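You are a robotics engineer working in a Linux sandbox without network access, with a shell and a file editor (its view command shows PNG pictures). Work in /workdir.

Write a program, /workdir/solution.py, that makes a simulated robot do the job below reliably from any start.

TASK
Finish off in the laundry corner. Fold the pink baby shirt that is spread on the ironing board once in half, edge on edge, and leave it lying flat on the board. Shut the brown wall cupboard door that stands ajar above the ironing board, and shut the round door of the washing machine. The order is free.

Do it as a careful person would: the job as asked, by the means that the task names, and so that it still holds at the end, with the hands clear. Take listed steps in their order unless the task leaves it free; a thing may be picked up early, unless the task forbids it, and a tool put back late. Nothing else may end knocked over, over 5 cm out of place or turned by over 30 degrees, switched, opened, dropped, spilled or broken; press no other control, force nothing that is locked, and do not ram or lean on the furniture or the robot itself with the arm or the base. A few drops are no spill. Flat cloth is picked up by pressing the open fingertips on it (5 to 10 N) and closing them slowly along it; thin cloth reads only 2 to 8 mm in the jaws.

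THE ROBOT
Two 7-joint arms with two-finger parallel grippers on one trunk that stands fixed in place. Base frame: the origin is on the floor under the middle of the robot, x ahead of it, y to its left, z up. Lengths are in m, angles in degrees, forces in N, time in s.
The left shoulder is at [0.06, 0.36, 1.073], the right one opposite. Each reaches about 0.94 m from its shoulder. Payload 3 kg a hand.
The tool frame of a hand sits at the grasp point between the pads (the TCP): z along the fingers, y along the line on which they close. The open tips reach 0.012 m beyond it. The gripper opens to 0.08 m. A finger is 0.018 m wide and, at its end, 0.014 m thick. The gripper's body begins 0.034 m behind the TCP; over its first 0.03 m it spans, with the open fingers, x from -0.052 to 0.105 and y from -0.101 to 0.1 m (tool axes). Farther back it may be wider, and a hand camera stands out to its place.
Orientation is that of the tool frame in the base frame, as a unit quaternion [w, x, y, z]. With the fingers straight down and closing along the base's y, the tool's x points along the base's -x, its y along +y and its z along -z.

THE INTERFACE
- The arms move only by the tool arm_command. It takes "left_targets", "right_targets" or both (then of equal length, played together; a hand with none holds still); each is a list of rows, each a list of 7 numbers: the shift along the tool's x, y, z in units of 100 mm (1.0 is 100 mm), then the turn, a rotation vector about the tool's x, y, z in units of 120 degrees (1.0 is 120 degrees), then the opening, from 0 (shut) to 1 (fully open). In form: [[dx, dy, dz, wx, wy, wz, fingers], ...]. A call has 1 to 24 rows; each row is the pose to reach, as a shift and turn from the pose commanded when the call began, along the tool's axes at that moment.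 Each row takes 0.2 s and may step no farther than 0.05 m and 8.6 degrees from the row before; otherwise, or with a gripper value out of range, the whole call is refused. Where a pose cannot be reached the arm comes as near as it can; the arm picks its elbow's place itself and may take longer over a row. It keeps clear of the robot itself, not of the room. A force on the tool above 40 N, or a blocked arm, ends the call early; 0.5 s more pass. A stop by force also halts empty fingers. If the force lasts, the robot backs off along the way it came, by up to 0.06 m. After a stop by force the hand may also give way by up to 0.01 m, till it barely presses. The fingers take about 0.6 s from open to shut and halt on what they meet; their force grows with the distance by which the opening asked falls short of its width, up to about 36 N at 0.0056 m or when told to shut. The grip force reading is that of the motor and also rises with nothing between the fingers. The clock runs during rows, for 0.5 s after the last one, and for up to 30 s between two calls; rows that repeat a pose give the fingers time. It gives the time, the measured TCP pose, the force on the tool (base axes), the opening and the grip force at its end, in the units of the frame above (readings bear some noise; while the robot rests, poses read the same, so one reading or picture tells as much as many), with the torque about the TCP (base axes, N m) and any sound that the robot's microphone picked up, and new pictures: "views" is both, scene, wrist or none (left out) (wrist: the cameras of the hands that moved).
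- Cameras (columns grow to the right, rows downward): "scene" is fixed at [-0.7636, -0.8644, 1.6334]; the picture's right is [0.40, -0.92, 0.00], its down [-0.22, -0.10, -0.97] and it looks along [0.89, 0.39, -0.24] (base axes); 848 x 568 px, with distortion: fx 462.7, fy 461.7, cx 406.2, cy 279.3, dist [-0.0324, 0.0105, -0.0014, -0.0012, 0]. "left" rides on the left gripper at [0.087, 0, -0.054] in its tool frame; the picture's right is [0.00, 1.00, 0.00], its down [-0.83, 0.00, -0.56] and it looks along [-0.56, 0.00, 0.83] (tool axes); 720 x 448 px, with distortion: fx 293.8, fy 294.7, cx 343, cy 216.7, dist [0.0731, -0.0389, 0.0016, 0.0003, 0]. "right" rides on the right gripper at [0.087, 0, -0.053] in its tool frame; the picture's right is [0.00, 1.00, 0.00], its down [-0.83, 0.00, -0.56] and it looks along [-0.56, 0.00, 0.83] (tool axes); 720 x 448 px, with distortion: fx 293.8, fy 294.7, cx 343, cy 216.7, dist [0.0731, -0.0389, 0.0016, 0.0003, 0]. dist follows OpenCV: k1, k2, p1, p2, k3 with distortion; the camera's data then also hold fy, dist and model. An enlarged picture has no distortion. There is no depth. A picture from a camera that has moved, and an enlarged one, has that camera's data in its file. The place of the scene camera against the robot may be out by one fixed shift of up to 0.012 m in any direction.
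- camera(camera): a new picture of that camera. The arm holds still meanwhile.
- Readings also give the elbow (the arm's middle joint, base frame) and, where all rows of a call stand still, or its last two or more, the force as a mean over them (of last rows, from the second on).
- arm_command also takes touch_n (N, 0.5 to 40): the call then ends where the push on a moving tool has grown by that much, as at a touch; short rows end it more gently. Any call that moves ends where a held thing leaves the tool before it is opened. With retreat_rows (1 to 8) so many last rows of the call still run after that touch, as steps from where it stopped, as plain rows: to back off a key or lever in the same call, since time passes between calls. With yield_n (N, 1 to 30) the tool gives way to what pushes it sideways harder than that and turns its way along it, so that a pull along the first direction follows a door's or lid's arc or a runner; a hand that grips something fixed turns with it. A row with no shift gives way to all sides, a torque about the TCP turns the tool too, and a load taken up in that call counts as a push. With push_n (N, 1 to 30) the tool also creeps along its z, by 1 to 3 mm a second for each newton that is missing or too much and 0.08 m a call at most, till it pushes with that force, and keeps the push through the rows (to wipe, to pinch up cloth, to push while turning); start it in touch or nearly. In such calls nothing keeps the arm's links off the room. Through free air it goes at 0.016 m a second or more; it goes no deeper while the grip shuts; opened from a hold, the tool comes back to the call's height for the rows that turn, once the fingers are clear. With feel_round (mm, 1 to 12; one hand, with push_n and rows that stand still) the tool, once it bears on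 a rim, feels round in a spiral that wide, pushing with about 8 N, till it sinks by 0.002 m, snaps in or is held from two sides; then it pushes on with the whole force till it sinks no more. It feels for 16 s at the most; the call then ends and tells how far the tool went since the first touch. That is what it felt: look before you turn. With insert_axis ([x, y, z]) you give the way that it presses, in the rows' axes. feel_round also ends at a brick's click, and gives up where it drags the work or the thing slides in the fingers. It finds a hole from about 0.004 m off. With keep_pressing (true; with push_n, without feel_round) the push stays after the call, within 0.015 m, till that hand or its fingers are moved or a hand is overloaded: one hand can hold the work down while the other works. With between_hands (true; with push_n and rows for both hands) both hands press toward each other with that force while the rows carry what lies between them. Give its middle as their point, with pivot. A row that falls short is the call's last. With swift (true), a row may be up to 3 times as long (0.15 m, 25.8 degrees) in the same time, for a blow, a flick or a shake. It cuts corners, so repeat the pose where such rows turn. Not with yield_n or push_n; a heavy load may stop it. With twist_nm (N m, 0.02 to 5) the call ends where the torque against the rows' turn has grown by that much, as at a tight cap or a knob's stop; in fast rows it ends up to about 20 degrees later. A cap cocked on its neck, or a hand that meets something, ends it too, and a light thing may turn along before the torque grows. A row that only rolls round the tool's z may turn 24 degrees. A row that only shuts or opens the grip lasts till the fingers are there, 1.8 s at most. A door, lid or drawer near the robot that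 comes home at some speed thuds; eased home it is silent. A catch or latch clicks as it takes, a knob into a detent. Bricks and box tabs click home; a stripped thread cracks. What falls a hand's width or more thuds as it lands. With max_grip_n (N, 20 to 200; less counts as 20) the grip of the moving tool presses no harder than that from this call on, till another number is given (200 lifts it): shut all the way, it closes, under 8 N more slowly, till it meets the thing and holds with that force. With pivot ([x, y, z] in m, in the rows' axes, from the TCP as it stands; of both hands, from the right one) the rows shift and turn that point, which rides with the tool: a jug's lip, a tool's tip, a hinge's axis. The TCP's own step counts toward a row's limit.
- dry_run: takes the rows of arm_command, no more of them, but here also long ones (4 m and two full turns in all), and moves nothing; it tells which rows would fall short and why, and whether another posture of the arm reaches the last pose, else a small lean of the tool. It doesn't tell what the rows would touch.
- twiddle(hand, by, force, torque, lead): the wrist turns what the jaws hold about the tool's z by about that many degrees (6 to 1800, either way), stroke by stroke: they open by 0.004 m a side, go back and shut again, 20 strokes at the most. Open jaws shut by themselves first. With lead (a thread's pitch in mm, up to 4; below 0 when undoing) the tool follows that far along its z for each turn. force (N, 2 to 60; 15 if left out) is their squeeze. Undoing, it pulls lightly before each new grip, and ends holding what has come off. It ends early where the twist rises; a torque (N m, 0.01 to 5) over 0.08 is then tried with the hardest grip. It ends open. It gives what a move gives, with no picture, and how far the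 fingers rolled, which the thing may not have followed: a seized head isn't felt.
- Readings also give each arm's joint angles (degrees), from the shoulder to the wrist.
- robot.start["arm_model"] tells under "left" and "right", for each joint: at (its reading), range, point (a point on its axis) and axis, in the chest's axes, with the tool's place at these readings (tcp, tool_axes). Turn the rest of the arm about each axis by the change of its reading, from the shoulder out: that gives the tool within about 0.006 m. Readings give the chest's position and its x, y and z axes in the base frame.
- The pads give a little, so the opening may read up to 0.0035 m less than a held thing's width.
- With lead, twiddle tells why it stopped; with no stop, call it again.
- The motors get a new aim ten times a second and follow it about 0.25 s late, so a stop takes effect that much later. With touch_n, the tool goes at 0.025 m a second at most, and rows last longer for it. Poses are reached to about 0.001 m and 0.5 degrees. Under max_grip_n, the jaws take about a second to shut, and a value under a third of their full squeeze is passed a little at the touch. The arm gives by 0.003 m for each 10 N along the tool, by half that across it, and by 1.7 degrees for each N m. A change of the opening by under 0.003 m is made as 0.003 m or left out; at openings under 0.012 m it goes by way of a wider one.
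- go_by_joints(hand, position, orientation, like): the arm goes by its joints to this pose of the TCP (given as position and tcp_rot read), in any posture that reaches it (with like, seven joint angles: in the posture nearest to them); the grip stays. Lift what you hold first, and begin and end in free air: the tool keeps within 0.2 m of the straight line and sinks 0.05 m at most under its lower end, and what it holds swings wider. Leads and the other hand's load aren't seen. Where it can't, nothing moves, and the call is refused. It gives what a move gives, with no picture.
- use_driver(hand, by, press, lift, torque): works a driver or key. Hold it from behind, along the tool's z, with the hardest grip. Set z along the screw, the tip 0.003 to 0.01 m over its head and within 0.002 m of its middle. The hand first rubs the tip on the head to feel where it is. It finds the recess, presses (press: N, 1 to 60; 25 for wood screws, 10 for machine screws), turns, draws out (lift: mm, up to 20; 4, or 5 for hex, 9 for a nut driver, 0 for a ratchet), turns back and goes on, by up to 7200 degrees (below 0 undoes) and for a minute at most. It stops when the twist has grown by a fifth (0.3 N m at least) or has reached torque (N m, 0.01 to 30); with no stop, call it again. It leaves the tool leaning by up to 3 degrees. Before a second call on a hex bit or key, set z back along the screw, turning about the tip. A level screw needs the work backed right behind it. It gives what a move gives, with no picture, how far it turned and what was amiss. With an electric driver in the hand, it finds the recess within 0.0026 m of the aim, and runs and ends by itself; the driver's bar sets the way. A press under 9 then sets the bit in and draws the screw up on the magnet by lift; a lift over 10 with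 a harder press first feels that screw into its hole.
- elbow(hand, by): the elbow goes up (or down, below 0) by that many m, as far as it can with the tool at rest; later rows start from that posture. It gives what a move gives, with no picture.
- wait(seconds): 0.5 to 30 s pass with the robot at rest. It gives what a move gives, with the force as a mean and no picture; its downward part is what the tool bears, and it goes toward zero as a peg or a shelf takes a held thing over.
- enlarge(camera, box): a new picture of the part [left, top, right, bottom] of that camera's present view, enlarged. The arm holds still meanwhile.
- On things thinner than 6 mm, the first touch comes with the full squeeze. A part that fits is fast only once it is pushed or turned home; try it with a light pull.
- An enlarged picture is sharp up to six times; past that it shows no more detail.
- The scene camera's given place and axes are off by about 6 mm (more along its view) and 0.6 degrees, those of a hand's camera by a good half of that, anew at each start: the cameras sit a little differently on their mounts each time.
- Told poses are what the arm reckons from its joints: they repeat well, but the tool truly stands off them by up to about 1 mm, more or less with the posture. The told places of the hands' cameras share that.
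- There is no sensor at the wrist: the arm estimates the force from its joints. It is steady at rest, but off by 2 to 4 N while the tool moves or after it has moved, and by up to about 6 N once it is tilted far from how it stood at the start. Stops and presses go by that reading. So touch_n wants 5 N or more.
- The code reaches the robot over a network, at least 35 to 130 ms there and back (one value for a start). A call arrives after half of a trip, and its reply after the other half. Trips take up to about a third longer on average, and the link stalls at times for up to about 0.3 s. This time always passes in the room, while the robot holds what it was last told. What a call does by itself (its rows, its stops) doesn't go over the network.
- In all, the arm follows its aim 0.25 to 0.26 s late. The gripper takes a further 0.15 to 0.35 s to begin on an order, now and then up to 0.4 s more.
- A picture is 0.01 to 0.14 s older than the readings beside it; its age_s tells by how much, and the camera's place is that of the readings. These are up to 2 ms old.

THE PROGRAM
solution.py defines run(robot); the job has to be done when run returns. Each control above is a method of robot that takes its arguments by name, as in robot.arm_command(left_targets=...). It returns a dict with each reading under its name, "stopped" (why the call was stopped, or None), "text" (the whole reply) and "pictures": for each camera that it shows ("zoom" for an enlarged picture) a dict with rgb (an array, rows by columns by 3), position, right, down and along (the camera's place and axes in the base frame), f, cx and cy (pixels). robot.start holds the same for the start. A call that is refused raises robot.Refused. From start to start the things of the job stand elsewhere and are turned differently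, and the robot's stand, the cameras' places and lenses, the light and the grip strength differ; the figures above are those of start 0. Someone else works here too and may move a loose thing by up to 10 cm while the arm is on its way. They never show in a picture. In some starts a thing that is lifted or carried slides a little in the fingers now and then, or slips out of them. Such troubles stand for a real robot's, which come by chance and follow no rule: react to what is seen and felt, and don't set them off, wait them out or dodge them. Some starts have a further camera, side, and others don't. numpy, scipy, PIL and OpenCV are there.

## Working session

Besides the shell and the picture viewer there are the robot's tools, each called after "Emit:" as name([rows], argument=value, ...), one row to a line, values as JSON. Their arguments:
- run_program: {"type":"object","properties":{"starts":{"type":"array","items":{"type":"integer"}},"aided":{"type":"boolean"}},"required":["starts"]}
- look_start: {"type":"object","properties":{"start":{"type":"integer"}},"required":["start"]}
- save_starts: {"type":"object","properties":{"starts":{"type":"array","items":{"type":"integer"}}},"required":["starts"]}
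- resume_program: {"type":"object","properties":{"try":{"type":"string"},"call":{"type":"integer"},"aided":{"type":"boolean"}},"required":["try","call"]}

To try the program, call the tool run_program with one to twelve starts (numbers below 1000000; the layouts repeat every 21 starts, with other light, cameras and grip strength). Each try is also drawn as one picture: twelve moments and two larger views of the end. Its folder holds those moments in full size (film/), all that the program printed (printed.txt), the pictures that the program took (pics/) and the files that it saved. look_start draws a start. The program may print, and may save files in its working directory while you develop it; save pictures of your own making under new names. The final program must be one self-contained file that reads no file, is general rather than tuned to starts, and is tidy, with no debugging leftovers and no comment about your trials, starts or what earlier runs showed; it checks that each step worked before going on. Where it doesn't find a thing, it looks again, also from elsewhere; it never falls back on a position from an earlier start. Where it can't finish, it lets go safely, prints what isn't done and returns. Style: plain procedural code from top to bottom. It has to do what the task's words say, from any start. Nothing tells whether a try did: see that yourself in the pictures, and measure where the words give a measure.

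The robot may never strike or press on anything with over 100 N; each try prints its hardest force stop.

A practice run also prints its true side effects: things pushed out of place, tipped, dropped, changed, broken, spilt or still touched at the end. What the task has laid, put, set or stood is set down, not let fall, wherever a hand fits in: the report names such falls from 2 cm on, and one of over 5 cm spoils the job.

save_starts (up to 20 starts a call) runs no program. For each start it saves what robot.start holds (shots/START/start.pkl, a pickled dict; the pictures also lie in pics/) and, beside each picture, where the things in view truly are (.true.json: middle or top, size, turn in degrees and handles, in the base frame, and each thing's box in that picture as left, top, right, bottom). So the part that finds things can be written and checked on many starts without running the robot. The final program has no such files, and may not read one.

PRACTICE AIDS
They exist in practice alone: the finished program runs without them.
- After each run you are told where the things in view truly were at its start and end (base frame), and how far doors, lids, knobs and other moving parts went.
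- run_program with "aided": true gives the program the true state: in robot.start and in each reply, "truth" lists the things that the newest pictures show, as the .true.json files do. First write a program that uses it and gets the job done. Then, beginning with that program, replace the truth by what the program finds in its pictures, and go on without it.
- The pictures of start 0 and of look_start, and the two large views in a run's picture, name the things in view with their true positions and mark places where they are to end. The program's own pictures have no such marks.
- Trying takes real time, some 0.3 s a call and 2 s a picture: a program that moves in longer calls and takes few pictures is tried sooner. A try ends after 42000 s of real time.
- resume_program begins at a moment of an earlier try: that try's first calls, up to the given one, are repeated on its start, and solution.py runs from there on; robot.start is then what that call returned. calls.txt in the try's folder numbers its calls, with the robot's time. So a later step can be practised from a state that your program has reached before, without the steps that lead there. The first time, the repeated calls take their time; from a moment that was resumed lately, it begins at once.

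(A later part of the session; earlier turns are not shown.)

```bash
cd /workdir; for d in runs/010_*; do echo -n "${d#*start}: "; awk '/drum score/{printf "ds %s ",$4} /hatch score/{printf "hs %s ",$4} /push (left|right)/{printf "[%s] ",$4} /pushing/{f=$5} /latch/{printf "F%.0f ",f} /spot/{printf "lk %s ",$NF} /result/{printf "res %s ",$3} /folds/{printf "fold %s/%s/%s ",$(NF-2),$(NF-1),$NF}' $d/log.txt | cut -c1-220; echo; done | grep .
```

```text
149: [0.034] ds 0.3888 ds 0.2928 ds 0.7354 hs 0.8961 [0.01172] hs 0.8865 fold 0/0/0.04312 lk 0.9762 lk 0.9768 res 0.4981 
150: [0.034] ds 0.3139 ds 0.2816 ds 0.8076 hs 0.8771 [0.002261] ds 0.3139 ds 0.2816 ds 0.8015 hs 0.881 [-0.01503] ds 0.3139 ds 0.2816 ds 0.4527 ds 0.4332 ds 0.535 ds 0.5309 fold 0.17/20/-0.1052 fold 0.25/20/-0.09116 fold 0.17
153: [0.034] ds 0.5285 ds 0.2976 ds 0.7602 hs 0.8777 [0.01854] hs 0.8379 fold 0/0/0.04312 lk 0.9679 lk 0.9779 res 0.4772 
155: [0.034] ds 0.3994 ds 0.3078 ds 0.8098 hs 0.9084 [0.01333] F20 hs 0.9509 fold 0/0/0.04312 lk 0.9579 lk 0.9823 res 0.5086 
160: [0.034] ds 0.7655 hs 0.8964 [0.05859] F21 hs 0.922 fold 0.14/0/0.01429 lk 0.972 lk 0.9859 res 0.5076 
161: [0.034] ds 0.7328 hs 0.9181 [0.06075] F25 hs 0.9377 fold 0.14/0/0.01776 lk 0.9687 lk 0.9706 res 0.486 
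162: [0.034] ds 0.7227 hs 0.9235 [0.06324] F22 hs 0.9052 fold 0.14/0/0.01349 lk 0.9668 lk 0.9853 res 0.4927 
163: [0.034] ds 0.7688 hs 0.9302 [0.05468] F28 hs 0.917 fold 0.14/0/0.01372 lk 0.9629 lk 0.978 res 0.4708 
164: [0.034] ds 0.7417 hs 0.868 [0.04367] F22 hs 0.8695 fold 0.14/0/0.01251 lk 0.9714 lk 0.9905 res 0.4934 
165: [0.034] ds 0.7503 hs 0.9367 [0.06308] F32 hs 0.9365 fold 0.14/0/0.01874 lk 0.9701 lk 0.9869 res 0.5225 
166: [0.034] ds 0.7725 hs 0.9383 [0.05499] F24 hs 0.9262 fold 0.14/0/0.01484 lk 0.9692 lk 0.9827 res 0.4867 
167: [0.034] ds 0.7822 hs 0.9043 [0.06104] hs 0.9346 fold 0.14/0/0.01473 lk 0.9596 lk 0.9811 res 0.5253 
```

```bash
cd /workdir; ls dev runs; cat dev/build.sh
```

```text
dev:
build.sh
c1.py
c10.py
c11.py
c2.py
c3.py
c4.py
c5.py
c6.py
c7.py
c8.py
c9.py
d_data.py
dbg.py
e1.py
e2.py
e3.py
endview.py
ev.py
fake.py
hv.py
kin.py
lib.py
p1_base.py
p2_shirt.py
p3_cup.py
p4_wash.py
p5_doors.py
p6_fold.py
plan.py
plan1.py
reach.py
t1.py
t2.py
t3.py
t4.py
t4b.py
t5.py
vis.py

runs:
003_start3
004_start11
004_start3
004_start6
005_start0
005_start1
005_start10
005_start12
005_start13
005_start2
005_start3
005_start4
005_start5
005_start7
005_start8
005_start9
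006_start21
006_start23
006_start24
006_start27
006_start29
006_start31
006_start32
006_start34
006_start36
006_start40
006_start49
006_start58
007_start100
007_start101
007_start102
007_start103
007_start107
007_start108
008_start126
008_start127
008_start128
008_start130
008_start131
008_start132
008_start133
008_start134
008_start135
008_start136
008_start137
008_start138
009_start126
009_start128
009_start133
009_start134
009_start136
009_start137
009_start138
010_start149
010_start150
010_start153
010_start155
010_start160
010_start161
010_start162
010_start163
010_start164
010_start165
010_start166
010_start167
cd /workdir/dev; cat p1_base.py p2_shirt.py p3_cup.py p4_wash.py p5_doors.py p6_fold.py > /tmp/all.py
if [ "$1" = final ]; then grep -v '^ *DBG(' /tmp/all.py > ../solution.py; else cat /tmp/all.py dbg.py > ../solution.py; fi
```

```bash
cd /workdir; cat dev/p1_base.py
```

```text
"""Shuts the wall cupboard and the washing machine, then folds the baby shirt in half."""
import itertools

import cv2
import numpy as np
from scipy.spatial import cKDTree
from scipy.spatial.transform import Rotation

HANDS = ('left', 'right')
UP = np.array([0.0, 0.0, 1.0])
POINTING = np.array([[0.0, 0.0, 1.0], [0.0, 1.0, 0.0], [-1.0, 0.0, 0.0]])  # fingers along x, camera below them
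JAWS = 0.08  # widest opening
TIP = 0.012  # the fingertips reach this far beyond the TCP

NOW = {}  # latest readings
GRIP = {}  # opening asked of each hand, in m
ARM = {}  # joint model of each arm
MOUNT = {}  # each hand camera's place and axes in its tool frame
HOME = {}  # pose in which each hand waits
ROOM = {}  # obstacles by name: (centre, axes, half sizes)


# ---------------------------------------------------------------- geometry

def unit(v):
    return v / np.linalg.norm(v, axis=-1, keepdims=True)


def turned(axis, degrees):
    return Rotation.from_rotvec(unit(np.asarray(axis, float)) * np.radians(degrees)).as_matrix()


def level_axes(ahead):
    """Columns: the level part of `ahead`, its left, up."""
    ahead = unit(np.array([ahead[0], ahead[1], 0.0]))
    return np.column_stack([ahead, np.cross(UP, ahead), UP])


def box(origin, axes, low, high):
    low, high = np.array(low, float), np.array(high, float)
    return origin + axes @ (low + high) / 2, axes, np.abs(high - low) / 2


def blend(a, b, share):
    """The pose that lies `share` of the way from pose a to pose b."""
    twist = Rotation.from_matrix(np.swapaxes(a[1], -1, -2) @ b[1]).as_rotvec()
    return a[0] + share * (b[0] - a[0]), a[1] @ Rotation.from_rotvec(share * twist).as_matrix()


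def steps_between(a, b, step, turn):
    twist = Rotation.from_matrix(np.swapaxes(a[1], -1, -2) @ b[1]).magnitude()
    return int(max(np.max(np.linalg.norm(b[0] - a[0], axis=-1)) / step, np.degrees(np.max(twist)) / turn)) + 1


# ---------------------------------------------------------------- moving

def pose(hand):
    return np.array(NOW[hand + '_position']), Rotation.from_quat(np.roll(NOW[hand + '_tcp_rot'], -1)).as_matrix()


def shifted(place, by):
    return place[0] + by, place[1]


def command(robot, tracks, openings=None, **options):
    """One call: each hand gets one pose a row, and one opening a row if `openings` is given."""
    for hand, track in tracks.items():
        p0, r0 = pose(hand)
        widths = [GRIP[hand]] * len(track) if openings is None else openings
        options[hand + '_targets'] = [
            [*(r0.T @ (p - p0) / 0.1), *Rotation.from_matrix(r0.T @ r).as_rotvec(degrees=True) / 120, width / JAWS]
            for (p, r), width in zip(track, widths)]
        GRIP[hand] = widths[-1]
    reply = robot.arm_command(**options)
    NOW.update(reply)
    return reply


def move(robot, ways, step=0.048, views=None, **options):
    """Takes the hands, in step with each other, through their poses. Only a guarded move may be stopped."""
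    tracks = {hand: [pose(hand)] for hand in ways}
    for leg in zip(*ways.values()):
        begin = [track[-1] for track in tracks.values()]
        count = max(steps_between(a, b, step, 8.3) for a, b in zip(begin, leg))
        for track, a, b in zip(tracks.values(), begin, leg):
            track += [blend(a, b, (i + 1) / count) for i in range(count)]
    if views:  # the arm has to be at rest for a picture to match its pose
        tracks = {hand: track + track[-1:] * 3 for hand, track in tracks.items()}
    rows = len(next(iter(tracks.values())))
    heard = ''
    for first in range(1, rows, 24):
        last = {'views': views} if views and first + 24 >= rows else {}
        reply = command(robot, {hand: track[first:first + 24] for hand, track in tracks.items()}, **options, **last)
        heard += reply['text']
        if reply['stopped'] and 'touch_n' in options:
            break
        if reply['stopped']:
            raise RuntimeError('a move was stopped: ' + reply['stopped'])
    return dict(reply, text=heard)


# ---------------------------------------------------------------- planning

# The arm as a chain of balls: column, shoulder, upper arm, elbow, forearm, wrist; then the hand (tool frame).
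HAND_BALLS = np.array([(0, 0, -0.25, 0.052), (0, 0, -0.19, 0.052), (0, 0, -0.13, 0.05), (0, -0.068, -0.068, 0.036),
                       (0, 0, -0.068, 0.036), (0, 0.068, -0.068, 0.036), (-0.03, 0, -0.056, 0.022),
                       (0.085, 0, -0.058, 0.024)])
RADII = np.r_[[0.085] * 3, [0.065] * 3, [0.07] * 3, [0.065] * 2, [0.065] * 4, [0.055] * 3, HAND_BALLS[:, 3]]


def kinematics(hand, angles):
    """Tool pose, joint points and joint axes for each row of joint angles."""
    arm = ARM[hand]
    turn, shift = np.tile(np.eye(3), (len(angles), 1, 1)), np.zeros((len(angles), 3))
    points, axes = [], []
    for point, axis, angle in zip(arm['point'], arm['axis'], np.radians(angles - arm['at']).T):
        points.append(turn @ point + shift)
        axes.append(turn @ axis)
        turn = turn @ Rotation.from_rotvec(angle[:, None] * axis).as_matrix()
        shift = points[-1] - turn @ point
    return turn @ arm['tcp'] + shift, turn @ arm['tool_axes'], np.stack(points, 1), np.stack(axes, 1)


def follow(hand, place, angles):
    """Joint angles near the given ones that reach the poses, and by how much they miss them."""
    for _ in range(4):
        p, r, points, axes = kinematics(hand, angles)
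        miss = np.hstack([place[0] - p, 0.3 * Rotation.from_matrix(place[1] @ r.transpose(0, 2, 1)).as_rotvec()])
        jacobian = np.concatenate([np.cross(axes, p[:, None] - points), 0.3 * axes], 2)
        damped = jacobian.transpose(0, 2, 1) @ jacobian + 4e-4 * np.eye(6)
        change = np.degrees(jacobian @ np.linalg.solve(damped, miss[..., None]))[..., 0]
        change /= np.maximum(1, np.abs(change).max(1, keepdims=True) / 20)
        angles = np.clip(angles + change, *ARM[hand]['range'].T)
    return angles, np.linalg.norm(miss, axis=1)


def balls(hand, angles):
    p, r, points, axes = kinematics(hand, angles)
    shoulder, elbow, wrist = points[:, 1], points[:, 3], points[:, 4]
    forearm = axes[:, 4] * np.sign(np.sum(axes[:, 4] * (wrist - elbow), 1))[:, None]
    chain = [shoulder - UP * d for d in (0.3, 0.2, 0.1)] + [shoulder + d * axes[:, 1] for d in (-0.07, 0, 0.07)]
    chain += [shoulder + k * (points[:, 2] - shoulder) for k in (0.3, 0.6, 0.9)]
    chain += [elbow + d * axes[:, 3] for d in (-0.06, 0.06)] + [wrist - d * forearm for d in (0.3, 0.22, 0.14, 0.07)]
    chain += [wrist + d * axes[:, 5] for d in (-0.06, 0, 0.06)] + [p + r @ ball[:3] for ball in HAND_BALLS]
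    return np.stack(chain, 1)


def least_gap(a, a_radii, b, b_radii):
    return (np.linalg.norm(a[:, :, None] - b[:, None], axis=-1) - a_radii[:, None] - b_radii).min((1, 2))


def clearance(hand, angles, chain, obstacles):
    """Room that an arm has to the obstacles, to its own column and to the ends of its joints."""
    gap = np.ones(chain.shape[:2])
    for centre, axes, half in obstacles:
        out = np.abs((chain - centre) @ axes) - half
        gap = np.minimum(gap, np.linalg.norm(np.maximum(out, 0), axis=-1) + np.minimum(out.max(-1), 0) - RADII)
    gap[:, -len(HAND_BALLS):] += 0.03  # the hand's place is known exactly and it works close to things
    low, high = ARM[hand]['range'].T
    slack = np.minimum(np.minimum(angles - low, high - angles).min(1), angles[:, 3] - 32)
    own = least_gap(chain[:, 15:], RADII[15:], chain[:, :8], RADII[:8])
    return np.minimum.reduce([gap[:, 6:].min(1), own, 0.004 * slack])


def rehearse(plans, ignore=None):
    """Least clearance, in m, along each plan: {hand: poses}. All name the same hands and are equally long."""
    obstacles = [shape for name, shape in ROOM.items() if name != ignore]
    angles = {hand: np.tile(NOW[hand + '_joint angles'], (len(plans), 1)) for hand in HANDS}
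    chains = {hand: balls(hand, angles[hand]) for hand in HANDS}
    begin = {hand: kinematics(hand, angles[hand])[:2] for hand in plans[0]}
    least = np.ones(len(plans))
    for leg in range(len(next(iter(plans[0].values())))):
        end = {hand: [np.array([plan[hand][leg][i] for plan in plans]) for i in (0, 1)] for hand in begin}
        count = max(steps_between(begin[hand], end[hand], 0.06, 14) for hand in begin)
        for i in range(count):
            for hand in begin:
                angles[hand], miss = follow(hand, blend(begin[hand], end[hand], (i + 1) / count), angles[hand])
                chains[hand] = balls(hand, angles[hand])
                least = np.minimum.reduce([least, clearance(hand, angles[hand], chains[hand], obstacles),
                                           np.where(miss < 0.004, 1, -miss)])
            least = np.minimum(least, least_gap(chains['left'], RADII, chains['right'], RADII))
        begin = end
    return least


def halfway(hand, place):
    """A pose between the hand's waiting pose and `place` that keeps its distance from the shoulder."""
    shoulder = ARM[hand]['point'][1]
    p, r = blend(HOME[hand], place, 0.5)
    out = [(point - shoulder) * (1, 1, 0) for point in (HOME[hand][0], place[0], p)]
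    reach = (np.linalg.norm(out[0]) + np.linalg.norm(out[1])) / 2
    return p - out[2] + reach * unit(unit(out[0]) + unit(out[1])), r


def outing(hand, places):
    """The way from the waiting pose through `places` and back."""
    return [halfway(hand, places[0]), *places, halfway(hand, places[-1]), HOME[hand]]


def go_home(robot, hand, way):
    """Follows a way that ends at the waiting pose, and raises the elbow again where it has sunk."""
    move(robot, {hand: way})
    sunk = ARM[hand]['elbow height'] - NOW[hand + '_elbow'][2]
    if sunk > 0.01:
        NOW.update(robot.elbow(hand=hand, by=sunk))


def set_up(start):
    NOW.update(start)
    chest = np.array(start['chest position'])
    for hand in HANDS:
        arm = {key: np.array(start['arm_model'][hand][key], float)
               for key in ('point', 'axis', 'at', 'range', 'tcp', 'tool_axes')}
        ARM[hand] = dict(arm, point=arm['point'] + chest, tcp=arm['tcp'] + chest, axis=unit(arm['axis']),
                         tool_axes=Rotation.from_matrix(arm['tool_axes'].T).as_matrix())
        picture = start['pictures'][hand]
        p, r = pose(hand)
        axes = r.T @ np.column_stack([picture['right'], picture['down'], picture['along']])
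        MOUNT[hand] = r.T @ (picture['position'] - p), Rotation.from_matrix(axes).as_matrix()
        GRIP[hand] = JAWS
        HOME[hand] = p - 0.17 * UP, r  # brings the wrists down to the elbows' height
    ROOM['own plate'] = box(chest, np.eye(3), (-0.2, -0.5, -0.41), (0.15, 0.5, -0.33))
    ROOM['own mast'] = box(chest, np.eye(3), (-0.22, -0.06, -0.35), (-0.08, 0.06, 0.55))
    # Until it is found, the furniture may be anywhere below the hands or above the elbows.
    ROOM['board'] = box(chest, np.eye(3), (0.2, -2, -1), (2, 2, -0.1))
    ROOM['cupboard'] = box(chest, np.eye(3), (0.2, -2, 0.43), (2, 2, 1.5))


# ---------------------------------------------------------------- looking

def aim(hand, eye, target, roll):
    """Tool pose that puts the camera at `eye` with `target` in the part of the picture that the fingers leave free."""
    along = unit(target - eye)
    right = turned(along, roll) @ unit(np.cross(UP, along))
    along = turned(right, -3) @ along
    offset, axes = MOUNT[hand]
    r = np.column_stack([right, np.cross(along, right), along]) @ axes.T
    return eye - r @ offset, r


def look(robot, eye, target):
    """Two pictures of `target`, taken side by side from as near to `eye` as a hand gets. Empty where none does."""
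    offsets = np.array(list(itertools.product((-0.2, -0.1, 0, 0.1, 0.2), (-0.2, -0.1, 0, 0.1, 0.2), (-0.08, 0, 0.08))))
    options = list(itertools.product(eye + offsets, (0, -25, 25)))
    best = None
    for hand, other in (HANDS, HANDS[::-1]):
        in_the_way = balls(other, np.array([NOW[other + '_joint angles']]))
        places = [aim(hand, near, target, roll) for near, roll in options]
        plans = [{hand: outing(hand, [shifted(place, side * place[1][:, 1]) for side in (-0.035, 0.035)])}
                 for place in places]
        sights = np.array([np.linspace(near, target, 10) for near, _ in options])
        room = np.minimum(rehearse(plans), least_gap(sights, np.linspace(0, 0.1, 10), in_the_way, RADII))
        cost = [np.linalg.norm(near - eye) + 0.002 * abs(roll) for near, roll in options] - 3 * np.minimum(room, 0.06)
        cost[room < 0.025] = np.inf
        if np.isfinite(cost.min()) and (best is None or cost.min() < best[0]):
            best = cost.min(), hand, plans[cost.argmin()][hand]
    if best is None:
        return []
    _, hand, way = best
    GRIP[hand] = JAWS
    pictures = [move(robot, {hand: part}, views='wrist')['pictures'][hand] for part in (way[:2], way[2:3])]
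    go_home(robot, hand, way[3:])
    return pictures


def pixels(picture, points):
    """Columns and rows at which the points show; far outside the picture for those out of view."""
    away = points - picture['position']
    depth = np.maximum(away @ picture['along'], 1e-3)
    x, y = away @ picture['right'] / depth, away @ picture['down'] / depth
    k1, k2, p1, p2, k3 = picture['dist']
    r2 = x * x + y * y
    radial = 1 + r2 * (k1 + r2 * (k2 + r2 * k3))
    column = picture['cx'] + picture['f'] * (x * radial + 2 * p1 * x * y + p2 * (r2 + 2 * x * x))
    row = picture['cy'] + picture['fy'] * (y * radial + p1 * (r2 + 2 * y * y) + 2 * p2 * x * y)
    return [np.where(r2 < 2.2, value, -99).astype(np.float32) for value in (column, row)]


def sample(picture, image, points, outside=0):
    """Values of `image`, which is laid out like the picture, at a two-dimensional array of points."""
    return cv2.remap(image, *pixels(picture, points), cv2.INTER_LINEAR, borderValue=outside)
```

```bash
cd /workdir; cat dev/p5_doors.py
```

```text
# ---------------------------------------------------------------- shutting the doors

def swung(door, angle):
    """Axes of a door that is open by `angle`: x into it, y to its left, z up."""
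    return door['axes'] @ turned(UP, door['side'] * angle)


def push_shut(robot, door, spot, tools, follow, asides):
    """Pushes a door home with the shut fingertips at `spot` of its frame. Tells whether its catch clicked.

    `tools` are orientations to choose from; they turn by the share `follow` of the door's angle.
    `asides` are places to come from, seen from the start of the push.
    """
    def touching(tool, angle, off=0.0):
        r = swung(door, follow * angle) @ tool
        return door['origin'] + swung(door, angle) @ (spot - (off, 0, 0)) - TIP * r[:, 2], r

    options = []
    for hand in HANDS:
        ways = []
        for tool, aside in itertools.product(tools, asides):
            before = touching(tool, door['angle'], 0.05)
            far = shifted(before, door['axes'] @ aside)
            arc = [touching(tool, angle) for angle in np.linspace(door['angle'], 0, 4)]
            ways.append(outing(hand, [far, before, *arc, touching(tool, 0, 0.06), far]))
        room = np.minimum(rehearse([{hand: way[:3]} for way in ways]), rehearse([{hand: way} for way in ways], 'door'))
        options.append((room.max(), hand, ways[room.argmax()], tools[room.argmax() // len(asides)]))
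    room, hand, way, tool = max(options, key=lambda option: option[0])
    DBG('push', hand, room, door['angle'], door['origin'])
    if room < 0.005:
        raise RuntimeError('no arm gets at the door')

    GRIP[hand] = 0
    move(robot, {hand: way[:3]})
    inward = door['axes'][:, 0]
    arc = [touching(tool, angle) for angle in np.arange(door['angle'], 0, -4)]
    arc += [touching(tool, 0), touching(tool, 0, -0.03)]
    early = [place for place in arc if (arc[-2][0] - place[0]) @ inward > 0.035]
    heard = move(robot, {hand: early}, 0.005, touch_n=10)['text'] if early else ''
    rest = [place for place in arc[:-1] if (place[0] - pose(hand)[0]) @ inward > 0.002] + arc[-1:]
    heard += move(robot, {hand: rest}, 0.0015, touch_n=7)['text']
    for _ in range(30):  # a stiff catch is pressed in short steps, so it gets no more force than it needs
        DBG('pushing', 'click' in heard, (arc[-2][0] - pose(hand)[0]) @ inward, -inward @ NOW[hand + '_ft_force'])
        to_go, force = (arc[-2][0] - pose(hand)[0]) @ inward, -inward @ NOW[hand + '_ft_force']
        if 'click' in heard or force > 38 or not -0.028 < to_go < 0.07:
            break
        reply = command(robot, {hand: [shifted(pose(hand), 0.0015 * inward)]})
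        heard += reply['text']
        if reply['stopped']:  # as the catch gives, the hand springs after the door
            DBG('latch stop', 'click' in heard, reply['stopped'][:90])
            break
    move(robot, {hand: way[-4:-3]}, 0.02)
    go_home(robot, hand, way[-3:])
    return 'click' in heard


def shut_cupboard(robot, shirt):
    """The cupboard hangs above the shirt. It is looked at from in front of the board, anew after each push."""
    origin, axes = shirt['origin'], shirt['axes']
    tools = [turned((0, 1, 0), -pitch) @ POINTING @ turned(UP, roll)
             for pitch in (0, 15) for roll in (0, -20, 20, -45, 45)]
    asides = [(-0.05, y, -0.1) for y in (-0.1, 0, 0.1)] + [(0, y, -0.2) for y in (-0.15, 0.15)]
    pushed = False
    for aside in (0, 0, 0.3, -0.3, 0):
        pictures = look(robot, origin + axes @ (-0.37, aside, 0.44), origin + axes @ (0.08, 0, 0.8))
        door = find_cupboard(pictures, origin[2] + 0.35)
        DBG('cupboard', door)
        if door is None:
            continue
        ROOM['cupboard'] = box(door['origin'], door['axes'], (-0.04, -1.5, 0), (0.5, 1.5, 1))
        if door['angle']:
            free_edge = door['side'] * door['width']
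            ROOM['door'] = box(door['origin'], swung(door, door['angle']), (-0.04, 0, 0), (0.02, free_edge, 1))
            push_shut(robot, door, np.array([0, 0.68 * free_edge, 0.04]), tools, 1, asides)  # on the bottom rail
            pushed = True
        elif pushed:
            del ROOM['door']
            return True
    return False


def search_drum(robot, first_looks):
    """The drum, from the first pictures or else from looks out beside each shoulder and ahead."""
    lookouts = (((0, 0.8), (0.45, 0.9)), ((0, -0.8), (0.45, -0.9)), ((0.35, 0), (0.9, 0)),
                ((0.3, 0.6), (0.2, 1.2)), ((0.3, -0.6), (0.2, -1.2)))
    later_looks = (look(robot, np.array([*eye, 1.15]), np.array([*target, 0.45])) for eye, target in lookouts)
    for pictures in itertools.chain(first_looks, later_looks):
        drum = find_drum(pictures)
        if drum:
            return drum, pictures
    raise RuntimeError('the washing machine is not in sight')


def look_at_drum(robot, drum, slant):
    """Two pictures from before the drum, clear of the machine and of its door, wherever that stands."""
    axes = turned(UP, np.degrees(drum['heading']))
    ROOM['washer'] = box(drum['centre'], axes, (-0.04, -0.3, -1), (0.6, 0.3, 0.55))
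    ROOM['door'] = box(drum['centre'], axes, (-0.55, -0.5, -1), (0, 0.5, 0.25))
    ahead = axes @ turned(UP, slant)[:, 0]
    return look(robot, drum['centre'] - 0.55 * ahead + 0.45 * UP, drum['centre'] - 0.1 * ahead)


def shut_washer(robot, first_looks):
    """The door is pushed on its rim, above the handle, and looked at anew after each push."""
    drum, first_pictures = search_drum(robot, first_looks)
    DBG('drum', drum)
    pictures = look_at_drum(robot, drum, 0)
    drum = find_drum(first_pictures + pictures, drum['values'])
    DBG('drum', drum)
    tools = [turned((1, 0, 0), lean) @ turned((0, 1, 0), pitch) @ POINTING
             for pitch in (35, 45) for lean in (0, -25, 25)]
    asides = [(0, 0, 0.25)] + [(-0.05, y, 0.25) for y in (-0.1, 0, 0.1)]
    clicked = False
    for slant in (None, 0, 12, -12, 0, 24, -24):
        if slant is not None:
            pictures += look_at_drum(robot, drum, slant)
        door = find_hatch(pictures, drum)
        DBG('hatch', door)
        if door is None:
            continue
        free_edge = 2 * door['side'] * door['reach']
        ROOM['door'] = box(door['origin'], swung(door, door['angle']), (-0.02, 0, -0.23), (0.06, free_edge, 0.23))
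        if door['angle'] < (4 if clicked else 1.2):
            return True
        rim = door['radius'] + 0.015
        spot = np.array([-0.006, door['side'] * (door['reach'] + 0.8 * rim), 0.6 * rim])
        pictures, clicked = [], push_shut(robot, door, spot, tools, 0.3, asides)
    return False
```

```bash
cd /workdir; cat dev/p6_fold.py; cat dev/dbg.py
```

```text
# ---------------------------------------------------------------- folding the shirt

GAP = 0.034  # opening with which the fingertips are set on the cloth
DEPTH = 0.022  # the inner fingertip stands this far inside the edge
HOVER = 0.065  # height from which a hand checks its place


def note_board(shirt):
    origin, axes = shirt['origin'], shirt['axes']
    ROOM['board'] = box(origin, axes, (-0.06, -0.75, -1), (1, 0.75, 0))
    ROOM['wall'] = box(origin, axes, (shirt['points'][:, 0].max() + 0.1, -2, -1), (2, 2, 2))


def view_cloth(robot, shirt, aside=0.0):
    """The cloth's points, seen from above the hem."""
    origin, axes = shirt['origin'], shirt['axes']
    return find_cloth(look(robot, origin + axes @ (-0.04, aside, 0.34), origin + axes @ (0.15, aside / 2, 0)))


def edge_spots(shirt, side):
    """The middle of the cuff and the hem's corner on one side, as places of the edge in the shirt's frame."""
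    x, y = shirt['points'][:, 0], side * shirt['points'][:, 1]
    cuff = x[y > np.percentile(y, 99)].mean() + 0.005
    return {name: np.array([at, side * np.percentile(y[np.abs(x - at) < 0.006], 99.5), 0])
            for name, at in (('cuff', cuff), ('hem', 0.017))}


def leaning(shirt, forward, sideways=0.0):
    """Fingers down and closing across the shirt, leaning toward its neck and to its left by these angles."""
    return shirt['axes'] @ turned((1, 0, 0), sideways) @ turned((0, 1, 0), 90 - forward) @ POINTING


def pinch_pose(shirt, spot, forward):
    """Pose of a hand whose shut tips stand on the cloth just inside `spot`; it leans forward by that angle."""
    r = leaning(shirt, forward)
    lowest = r @ (0.009 if forward > 3 else 0, 0, TIP)
    return shirt['origin'] + shirt['axes'] @ (spot - (0, np.sign(spot[1]) * DEPTH, 0)) - lowest, r


def fold_stages(shirt, fold, cuff, hem):
    """Poses of the cuff's and the hem's hand, which took the cloth in the poses `cuff` and `hem`, stage by stage.

    Each goes up to a peak over the middle line and down again, so the cloth hangs straight and the lower half
    isn't pulled. Where the arms need room for that, they first slide the shirt toward the side that they hold.
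    """
    outward = fold['side'] * shirt['axes'][:, 1]
    long, short = ((grip[0] - shirt['origin']) @ outward for grip in (cuff, hem))

    def place(grip, reach, at, forward, sideways):
        p = grip[0] + (at + fold['slide'] - reach) * outward + (0.004 + reach - abs(at)) * UP
        if at == -reach:  # the tuck between the fingers takes up some cloth
            p = p - (0.012 if grip is cuff else 0.005) * outward + 0.005 * UP
        return p, leaning(shirt, forward, fold['side'] * sideways)

    lean = fold['lean']
    hem_down = place(hem, short, -short, 25, -10)
    cuff_over, cuff_down = place(cuff, long, -short, lean, 28), place(cuff, long, -long, lean, 28)
    hem_clear = shirt['origin'] + shirt['axes'] @ (-0.13, fold['side'] * 0.27, 0.15), leaning(shirt, 25)
    return {'slid': (place(cuff, long, long, lean, 0), place(hem, short, short, 25, 0)),
            'sleeve up': (place(cuff, long, short, lean, 15), place(hem, short, short, 25, 0)),
            'peak': (place(cuff, long, 0, lean - 5, 20), place(hem, short, 0, 22, -10)),
            'hem down': (cuff_over, hem_down),
            'hem free': (cuff_over, shifted(hem_down, 0.05 * UP)),
            'hem clear': (cuff_over, hem_clear),
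            'cuff down': (cuff_down, hem_clear),
            'cuff free': (shifted(cuff_down, 0.05 * UP), hem_clear)}


def plan_fold(shirt):
    """Chooses the side to fold over, the hand for the cuff, its lean, and how far the shirt is slid first."""
    folds, plans = [], []
    slides = 0, 0.06, 0.1, 0.14, 0.17, 0.21, 0.25
    for side, hands, lean, slide in itertools.product((1, -1), (HANDS, HANDS[::-1]), (0, 10, 20), slides):
        fold = {'side': side, 'hands': hands, 'lean': lean, 'slide': slide}
        spots = edge_spots(shirt, side)
        cuff, hem = pinch_pose(shirt, spots['cuff'], lean), pinch_pose(shirt, spots['hem'], 25)
        stages = fold_stages(shirt, fold, cuff, hem)
        waiting = stages['hem clear'][1]
        holding = cuff if slide else stages['sleeve up'][0]  # with no sliding, the sleeve is up before the hem is taken
        pairs = [(shifted(cuff, HOVER * UP), waiting), (cuff, waiting), (holding, waiting),
                 (holding, shifted(hem, HOVER * UP)), (holding, hem), stages['slid'] if slide else (holding, hem),
                 *list(stages.values())[1:], [HOME[hand] for hand in hands]]
        folds.append(dict(fold, spots=spots, first=pairs[0]))
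        plans.append(dict(zip(hands, zip(*pairs))))
    room = rehearse(plans)
    best = np.argmax([min(gap, 0.012) - 0.1 * fold['slide'] - 0.0003 * fold['lean'] for gap, fold in zip(room, folds)])
    DBG('folds', [(f['side'], f['hands'][0], f['lean'], f['slide'], round(float(g), 3)) for f, g in zip(folds, room) if g > -0.02 and (f['lean'] == 0 or f is folds[best])], 'best', folds[best]['slide'], folds[best]['lean'], room[best])
    if room[best] < -0.01:
        raise RuntimeError('the arms find no way to fold the shirt')
    return folds[best]


def outline_shift(picture, shirt, spot):
    """How far the shirt's outline round `spot` is off in a close picture. None if it isn't there any more."""
    span = np.arange(-0.07, 0.071, 0.002)
    grid = spot + np.dstack([*np.meshgrid(span, span, indexing='ij'), np.zeros((len(span), len(span)))])
    expected = (cKDTree(shirt['points']).query(grid)[0] < 0.0015).astype(np.float32)
    seen = sample(picture, pinkness(picture), shirt['origin'] + grid[15:-15, 15:-15] @ shirt['axes'].T)
    _, likeness, _, (column, row) = cv2.minMaxLoc(cv2.matchTemplate(expected, seen, cv2.TM_CCOEFF_NORMED))
    shift = 0.002 * np.array([15 - row, 15 - column, 0])
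    DBG('spot', spot, shift, likeness)
    return shirt['axes'] @ shift if likeness > 0.7 and np.abs(shift).max() < 0.025 else None


def holds(hand):
    return NOW[hand + '_gripper_width'] > 0.001


def pinch(robot, hand, shirt, spot, forward):
    """Sets the open tips astride the edge, presses, and sweeps the outer one shut while the inner one stays."""
    outward = np.sign(spot[1]) * shirt['axes'][:, 1]
    for deeper in (0, 0.004, 0.008):
        GRIP[hand] = GAP
        above = shifted(pinch_pose(shirt, spot, forward), GAP / 2 * outward + HOVER * UP)
        shift = outline_shift(move(robot, {hand: [above]}, views='wrist')['pictures'][hand], shirt, spot)
        if shift is None:
            raise RuntimeError('the shirt is no longer where it was seen')
        shirt['origin'] = shirt['origin'] + shift
        down = shifted(pinch_pose(shirt, spot, forward), (GAP / 2 - deeper) * outward)
        move(robot, {hand: [shifted(down, 0.02 * UP)]})
        if not move(robot, {hand: [shifted(down, -0.02 * UP)]}, 0.004, touch_n=5)['stopped']:
            raise RuntimeError('the fingertips did not meet the board')
        shares = np.r_[0, np.linspace(0, 1, 9), 1]
        command(robot, {hand: [shifted(pose(hand), -share * GAP / 2 * outward) for share in shares]},
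                (1 - shares) * GAP, push_n=7)
        DBG('pinch', hand, pose(hand)[0], NOW[hand + '_gripper_width'], NOW[hand + '_grasp_force'])
        shirt['origin'][2] += pose(hand)[0][2] - down[0][2]  # the touch tells the height better than the pictures
        if holds(hand):
            return pose(hand)
        let_go(robot, hand)
    raise RuntimeError('the fingers get no hold of the cloth')


def let_go(robot, hand):
    """Opens a little and rises straight up, so that the cloth stays where it is."""
    track = [shifted(pose(hand), height * UP) for height in (0, 0, 0, 0, 0.01, 0.025, 0.05)]
    command(robot, {hand: track}, [0.012] + [0.024] * 6)


def carry(robot, hands, places):
    """Takes hands that hold cloth to their places. Tells whether they all still hold it."""
    ways = {hand: [place] for hand, place in zip(hands, places)}
    try:
        move(robot, ways, 0.02)
    except RuntimeError as trouble:
        DBG('carry stopped', trouble)
        if all(map(holds, hands)):
            raise
        move(robot, ways, 0.02)
    DBG('carried', [NOW[hand + '_gripper_width'] for hand in hands])
    return all(map(holds, hands))


def is_folded(cloth, shirt):
    """Whether the cloth now has the area, the length and the width of half the shirt."""
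    folded, spread = (np.ptp(np.percentile(points[:, :2], (0.5, 99.5), axis=0), axis=0)
                      for points in ((cloth - shirt['origin']) @ shirt['axes'], shirt['points']))
    DBG('result', len(cloth) / len(shirt['points']), folded, spread)
    return 0.44 < len(cloth) / len(shirt['points']) < 0.6 and np.abs(folded - spread * (1, 0.5)).max() < 0.03


def fold_shirt(robot, shirt):
    """Lays one side of the shirt on the other, one hand at the cuff and one at the hem's corner."""
    for aside in (0, 0.1, -0.1):
        cloth = view_cloth(robot, shirt, aside)
        seen = None if cloth is None else shirt_shape(cloth)
        DBG('shirt', seen and (seen['origin'], seen['asymmetry'], len(cloth)))
        if seen and seen['asymmetry'] < 0.002:
            break
    else:
        raise RuntimeError('no spread shirt is in sight')
    shirt.update(seen)
    note_board(shirt)
    fold = plan_fold(shirt)
    cuff_hand, hem_hand = hands = fold['hands']
    waiting = fold['first'][1]

    GRIP[cuff_hand] = GRIP[hem_hand] = GAP
    move(robot, {hand: [place] for hand, place in zip(hands, fold['first'])})
    cuff = pinch(robot, cuff_hand, shirt, fold['spots']['cuff'], fold['lean'])
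    stages = fold_stages(shirt, fold, cuff, pinch_pose(shirt, fold['spots']['hem'], 25))
    try:
        if not fold['slide'] and not carry(robot, [cuff_hand], stages['sleeve up']):
            raise RuntimeError('the cuff slipped out of the fingers')
        stages = fold_stages(shirt, fold, cuff, pinch(robot, hem_hand, shirt, fold['spots']['hem'], 25))
    except RuntimeError:
        move(robot, {hem_hand: [shifted(pose(hem_hand), 0.02 * UP), waiting]})
        carry(robot, [cuff_hand], [shifted(cuff, 0.005 * UP)])
        raise
    if fold['slide']:
        move(robot, {hand: [shifted(pose(hand), 0.006 * UP)] for hand in hands})
    rising = ('slid', 'sleeve up', 'peak') if fold['slide'] else ('peak',)
    held = all(carry(robot, hands, stages[name]) for name in rising)

    # Cloth that has slipped out of one hand is laid back by the other, to begin again.
    hem_down, cuff_down = ('hem down', 'cuff down') if held else ('sleeve up', 'slid')
    carry(robot, hands, stages[hem_down])
    let_go(robot, hem_hand)
    move(robot, {hem_hand: [waiting]})
    carry(robot, [cuff_hand], stages[cuff_down])
    let_go(robot, cuff_hand)
    move(robot, {hand: [HOME[hand]] for hand in hands})
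    if not held:
        raise RuntimeError('the cloth slipped out of the fingers')
    views = (view_cloth(robot, shirt, aside) for aside in (0, -0.1 * fold['side']))
    return any(cloth is not None and is_folded(cloth, shirt) for cloth in views)


# ---------------------------------------------------------------- the job

def survey(robot):
    """Lowers the hands to where they wait. Each camera's pictures from before and after make a pair."""
    pictures = move(robot, {hand: [HOME[hand]] for hand in HANDS}, views='wrist')['pictures']
    for hand in HANDS:
        ARM[hand]['elbow height'] = NOW[hand + '_elbow'][2]
    return [[pictures[hand], robot.start['pictures'][hand]] for hand in HANDS]


def search_shirt(robot, first_looks):
    """The shirt, from the first pictures or else from looks ahead and to both sides."""
    later_looks = (look(robot, np.array([0.35, 0.7 * y, 1.2]), np.array([0.6, y, 0.85])) for y in (0, 0.5, -0.5))
    for pictures in itertools.chain(first_looks, later_looks):
        cloth = find_cloth(pictures)
        shirt = None if cloth is None else shirt_shape(cloth)
        if shirt and shirt['asymmetry'] < 0.003 and np.ptp(shirt['points'][:, 1]) > 1.3 * np.ptp(shirt['points'][:, 0]):
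            return shirt
    return None


def withdraw(robot):
    """Lets go, draws the hands back from their work and takes them to where they wait, if the way is free."""
    for hand in HANDS:
        if np.linalg.norm(pose(hand)[0] - HOME[hand][0]) > 0.02:
            GRIP[hand] = max(GRIP[hand], 0.024)
            move(robot, {hand: [pose(hand)] * 3 + [shifted(pose(hand), -0.06 * pose(hand)[1][:, 2])]}, touch_n=20)
    for hand in HANDS + HANDS[:1]:
        if np.linalg.norm(pose(hand)[0] - HOME[hand][0]) > 0.02:
            detours = itertools.product((0, -0.15), (0, -0.15, 0.15), (0, -0.15, 0.15, 0.3))
            vias = [shifted(pose(hand), np.array(detour)) for detour in detours]
            plans = [{hand: [via, halfway(hand, via), HOME[hand]]} for via in vias]
            room = rehearse(plans, 'door')
            if room.max() > 0:
                go_home(robot, hand, plans[room.argmax()][hand])


def attempt(robot, step, known, left_undone):
    """Runs a step of the job, again where something got in its way, and says so if it stays undone."""
    for _ in range(3):
        try:
            if step(robot, known):
                return
            break
        except (RuntimeError, robot.Refused) as trouble:
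            print('Trouble:', trouble)
        try:
            withdraw(robot)
        except (RuntimeError, robot.Refused) as trouble:
            print('Trouble on the way back:', trouble)
            break
    print('Not done:', left_undone)


def run(robot):
    set_up(robot.start)
    try:
        first_looks = survey(robot)
        shirt = search_shirt(robot, first_looks)
    except (RuntimeError, robot.Refused) as trouble:
        print('Nothing is done:', trouble)
        return
    if shirt:
        note_board(shirt)
        ROOM['cupboard'] = box(shirt['origin'], shirt['axes'], (-0.12, -0.7, 0.62), (1, 0.7, 2))  # door and all
        attempt(robot, shut_cupboard, shirt, 'shutting the cupboard door')
    attempt(robot, shut_washer, first_looks, 'shutting the washing machine')
    if shirt:
        attempt(robot, fold_shirt, shirt, 'folding the shirt')
    else:
        print('Not done: the shirt and the cupboard above it, as the shirt was not found')


LOG = []
def DBG(*a):
    with np.printoptions(precision=3, suppress=True):
        def f(x):
            if isinstance(x, dict): return '{' + ' '.join(f'{k}={f(v)}' for k, v in x.items() if k not in ('axes', 'values')) + '}'
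            if isinstance(x, tuple): return '(' + ' '.join(f(v) for v in x) + ')'
            return f'{x:.4g}' if isinstance(x, float) else str(x)
        LOG.append(f"[{NOW['time']:.0f}] " + ' '.join(f(x) for x in a))
    open('log.txt', 'w').write('\n'.join(LOG) + '\n')
```

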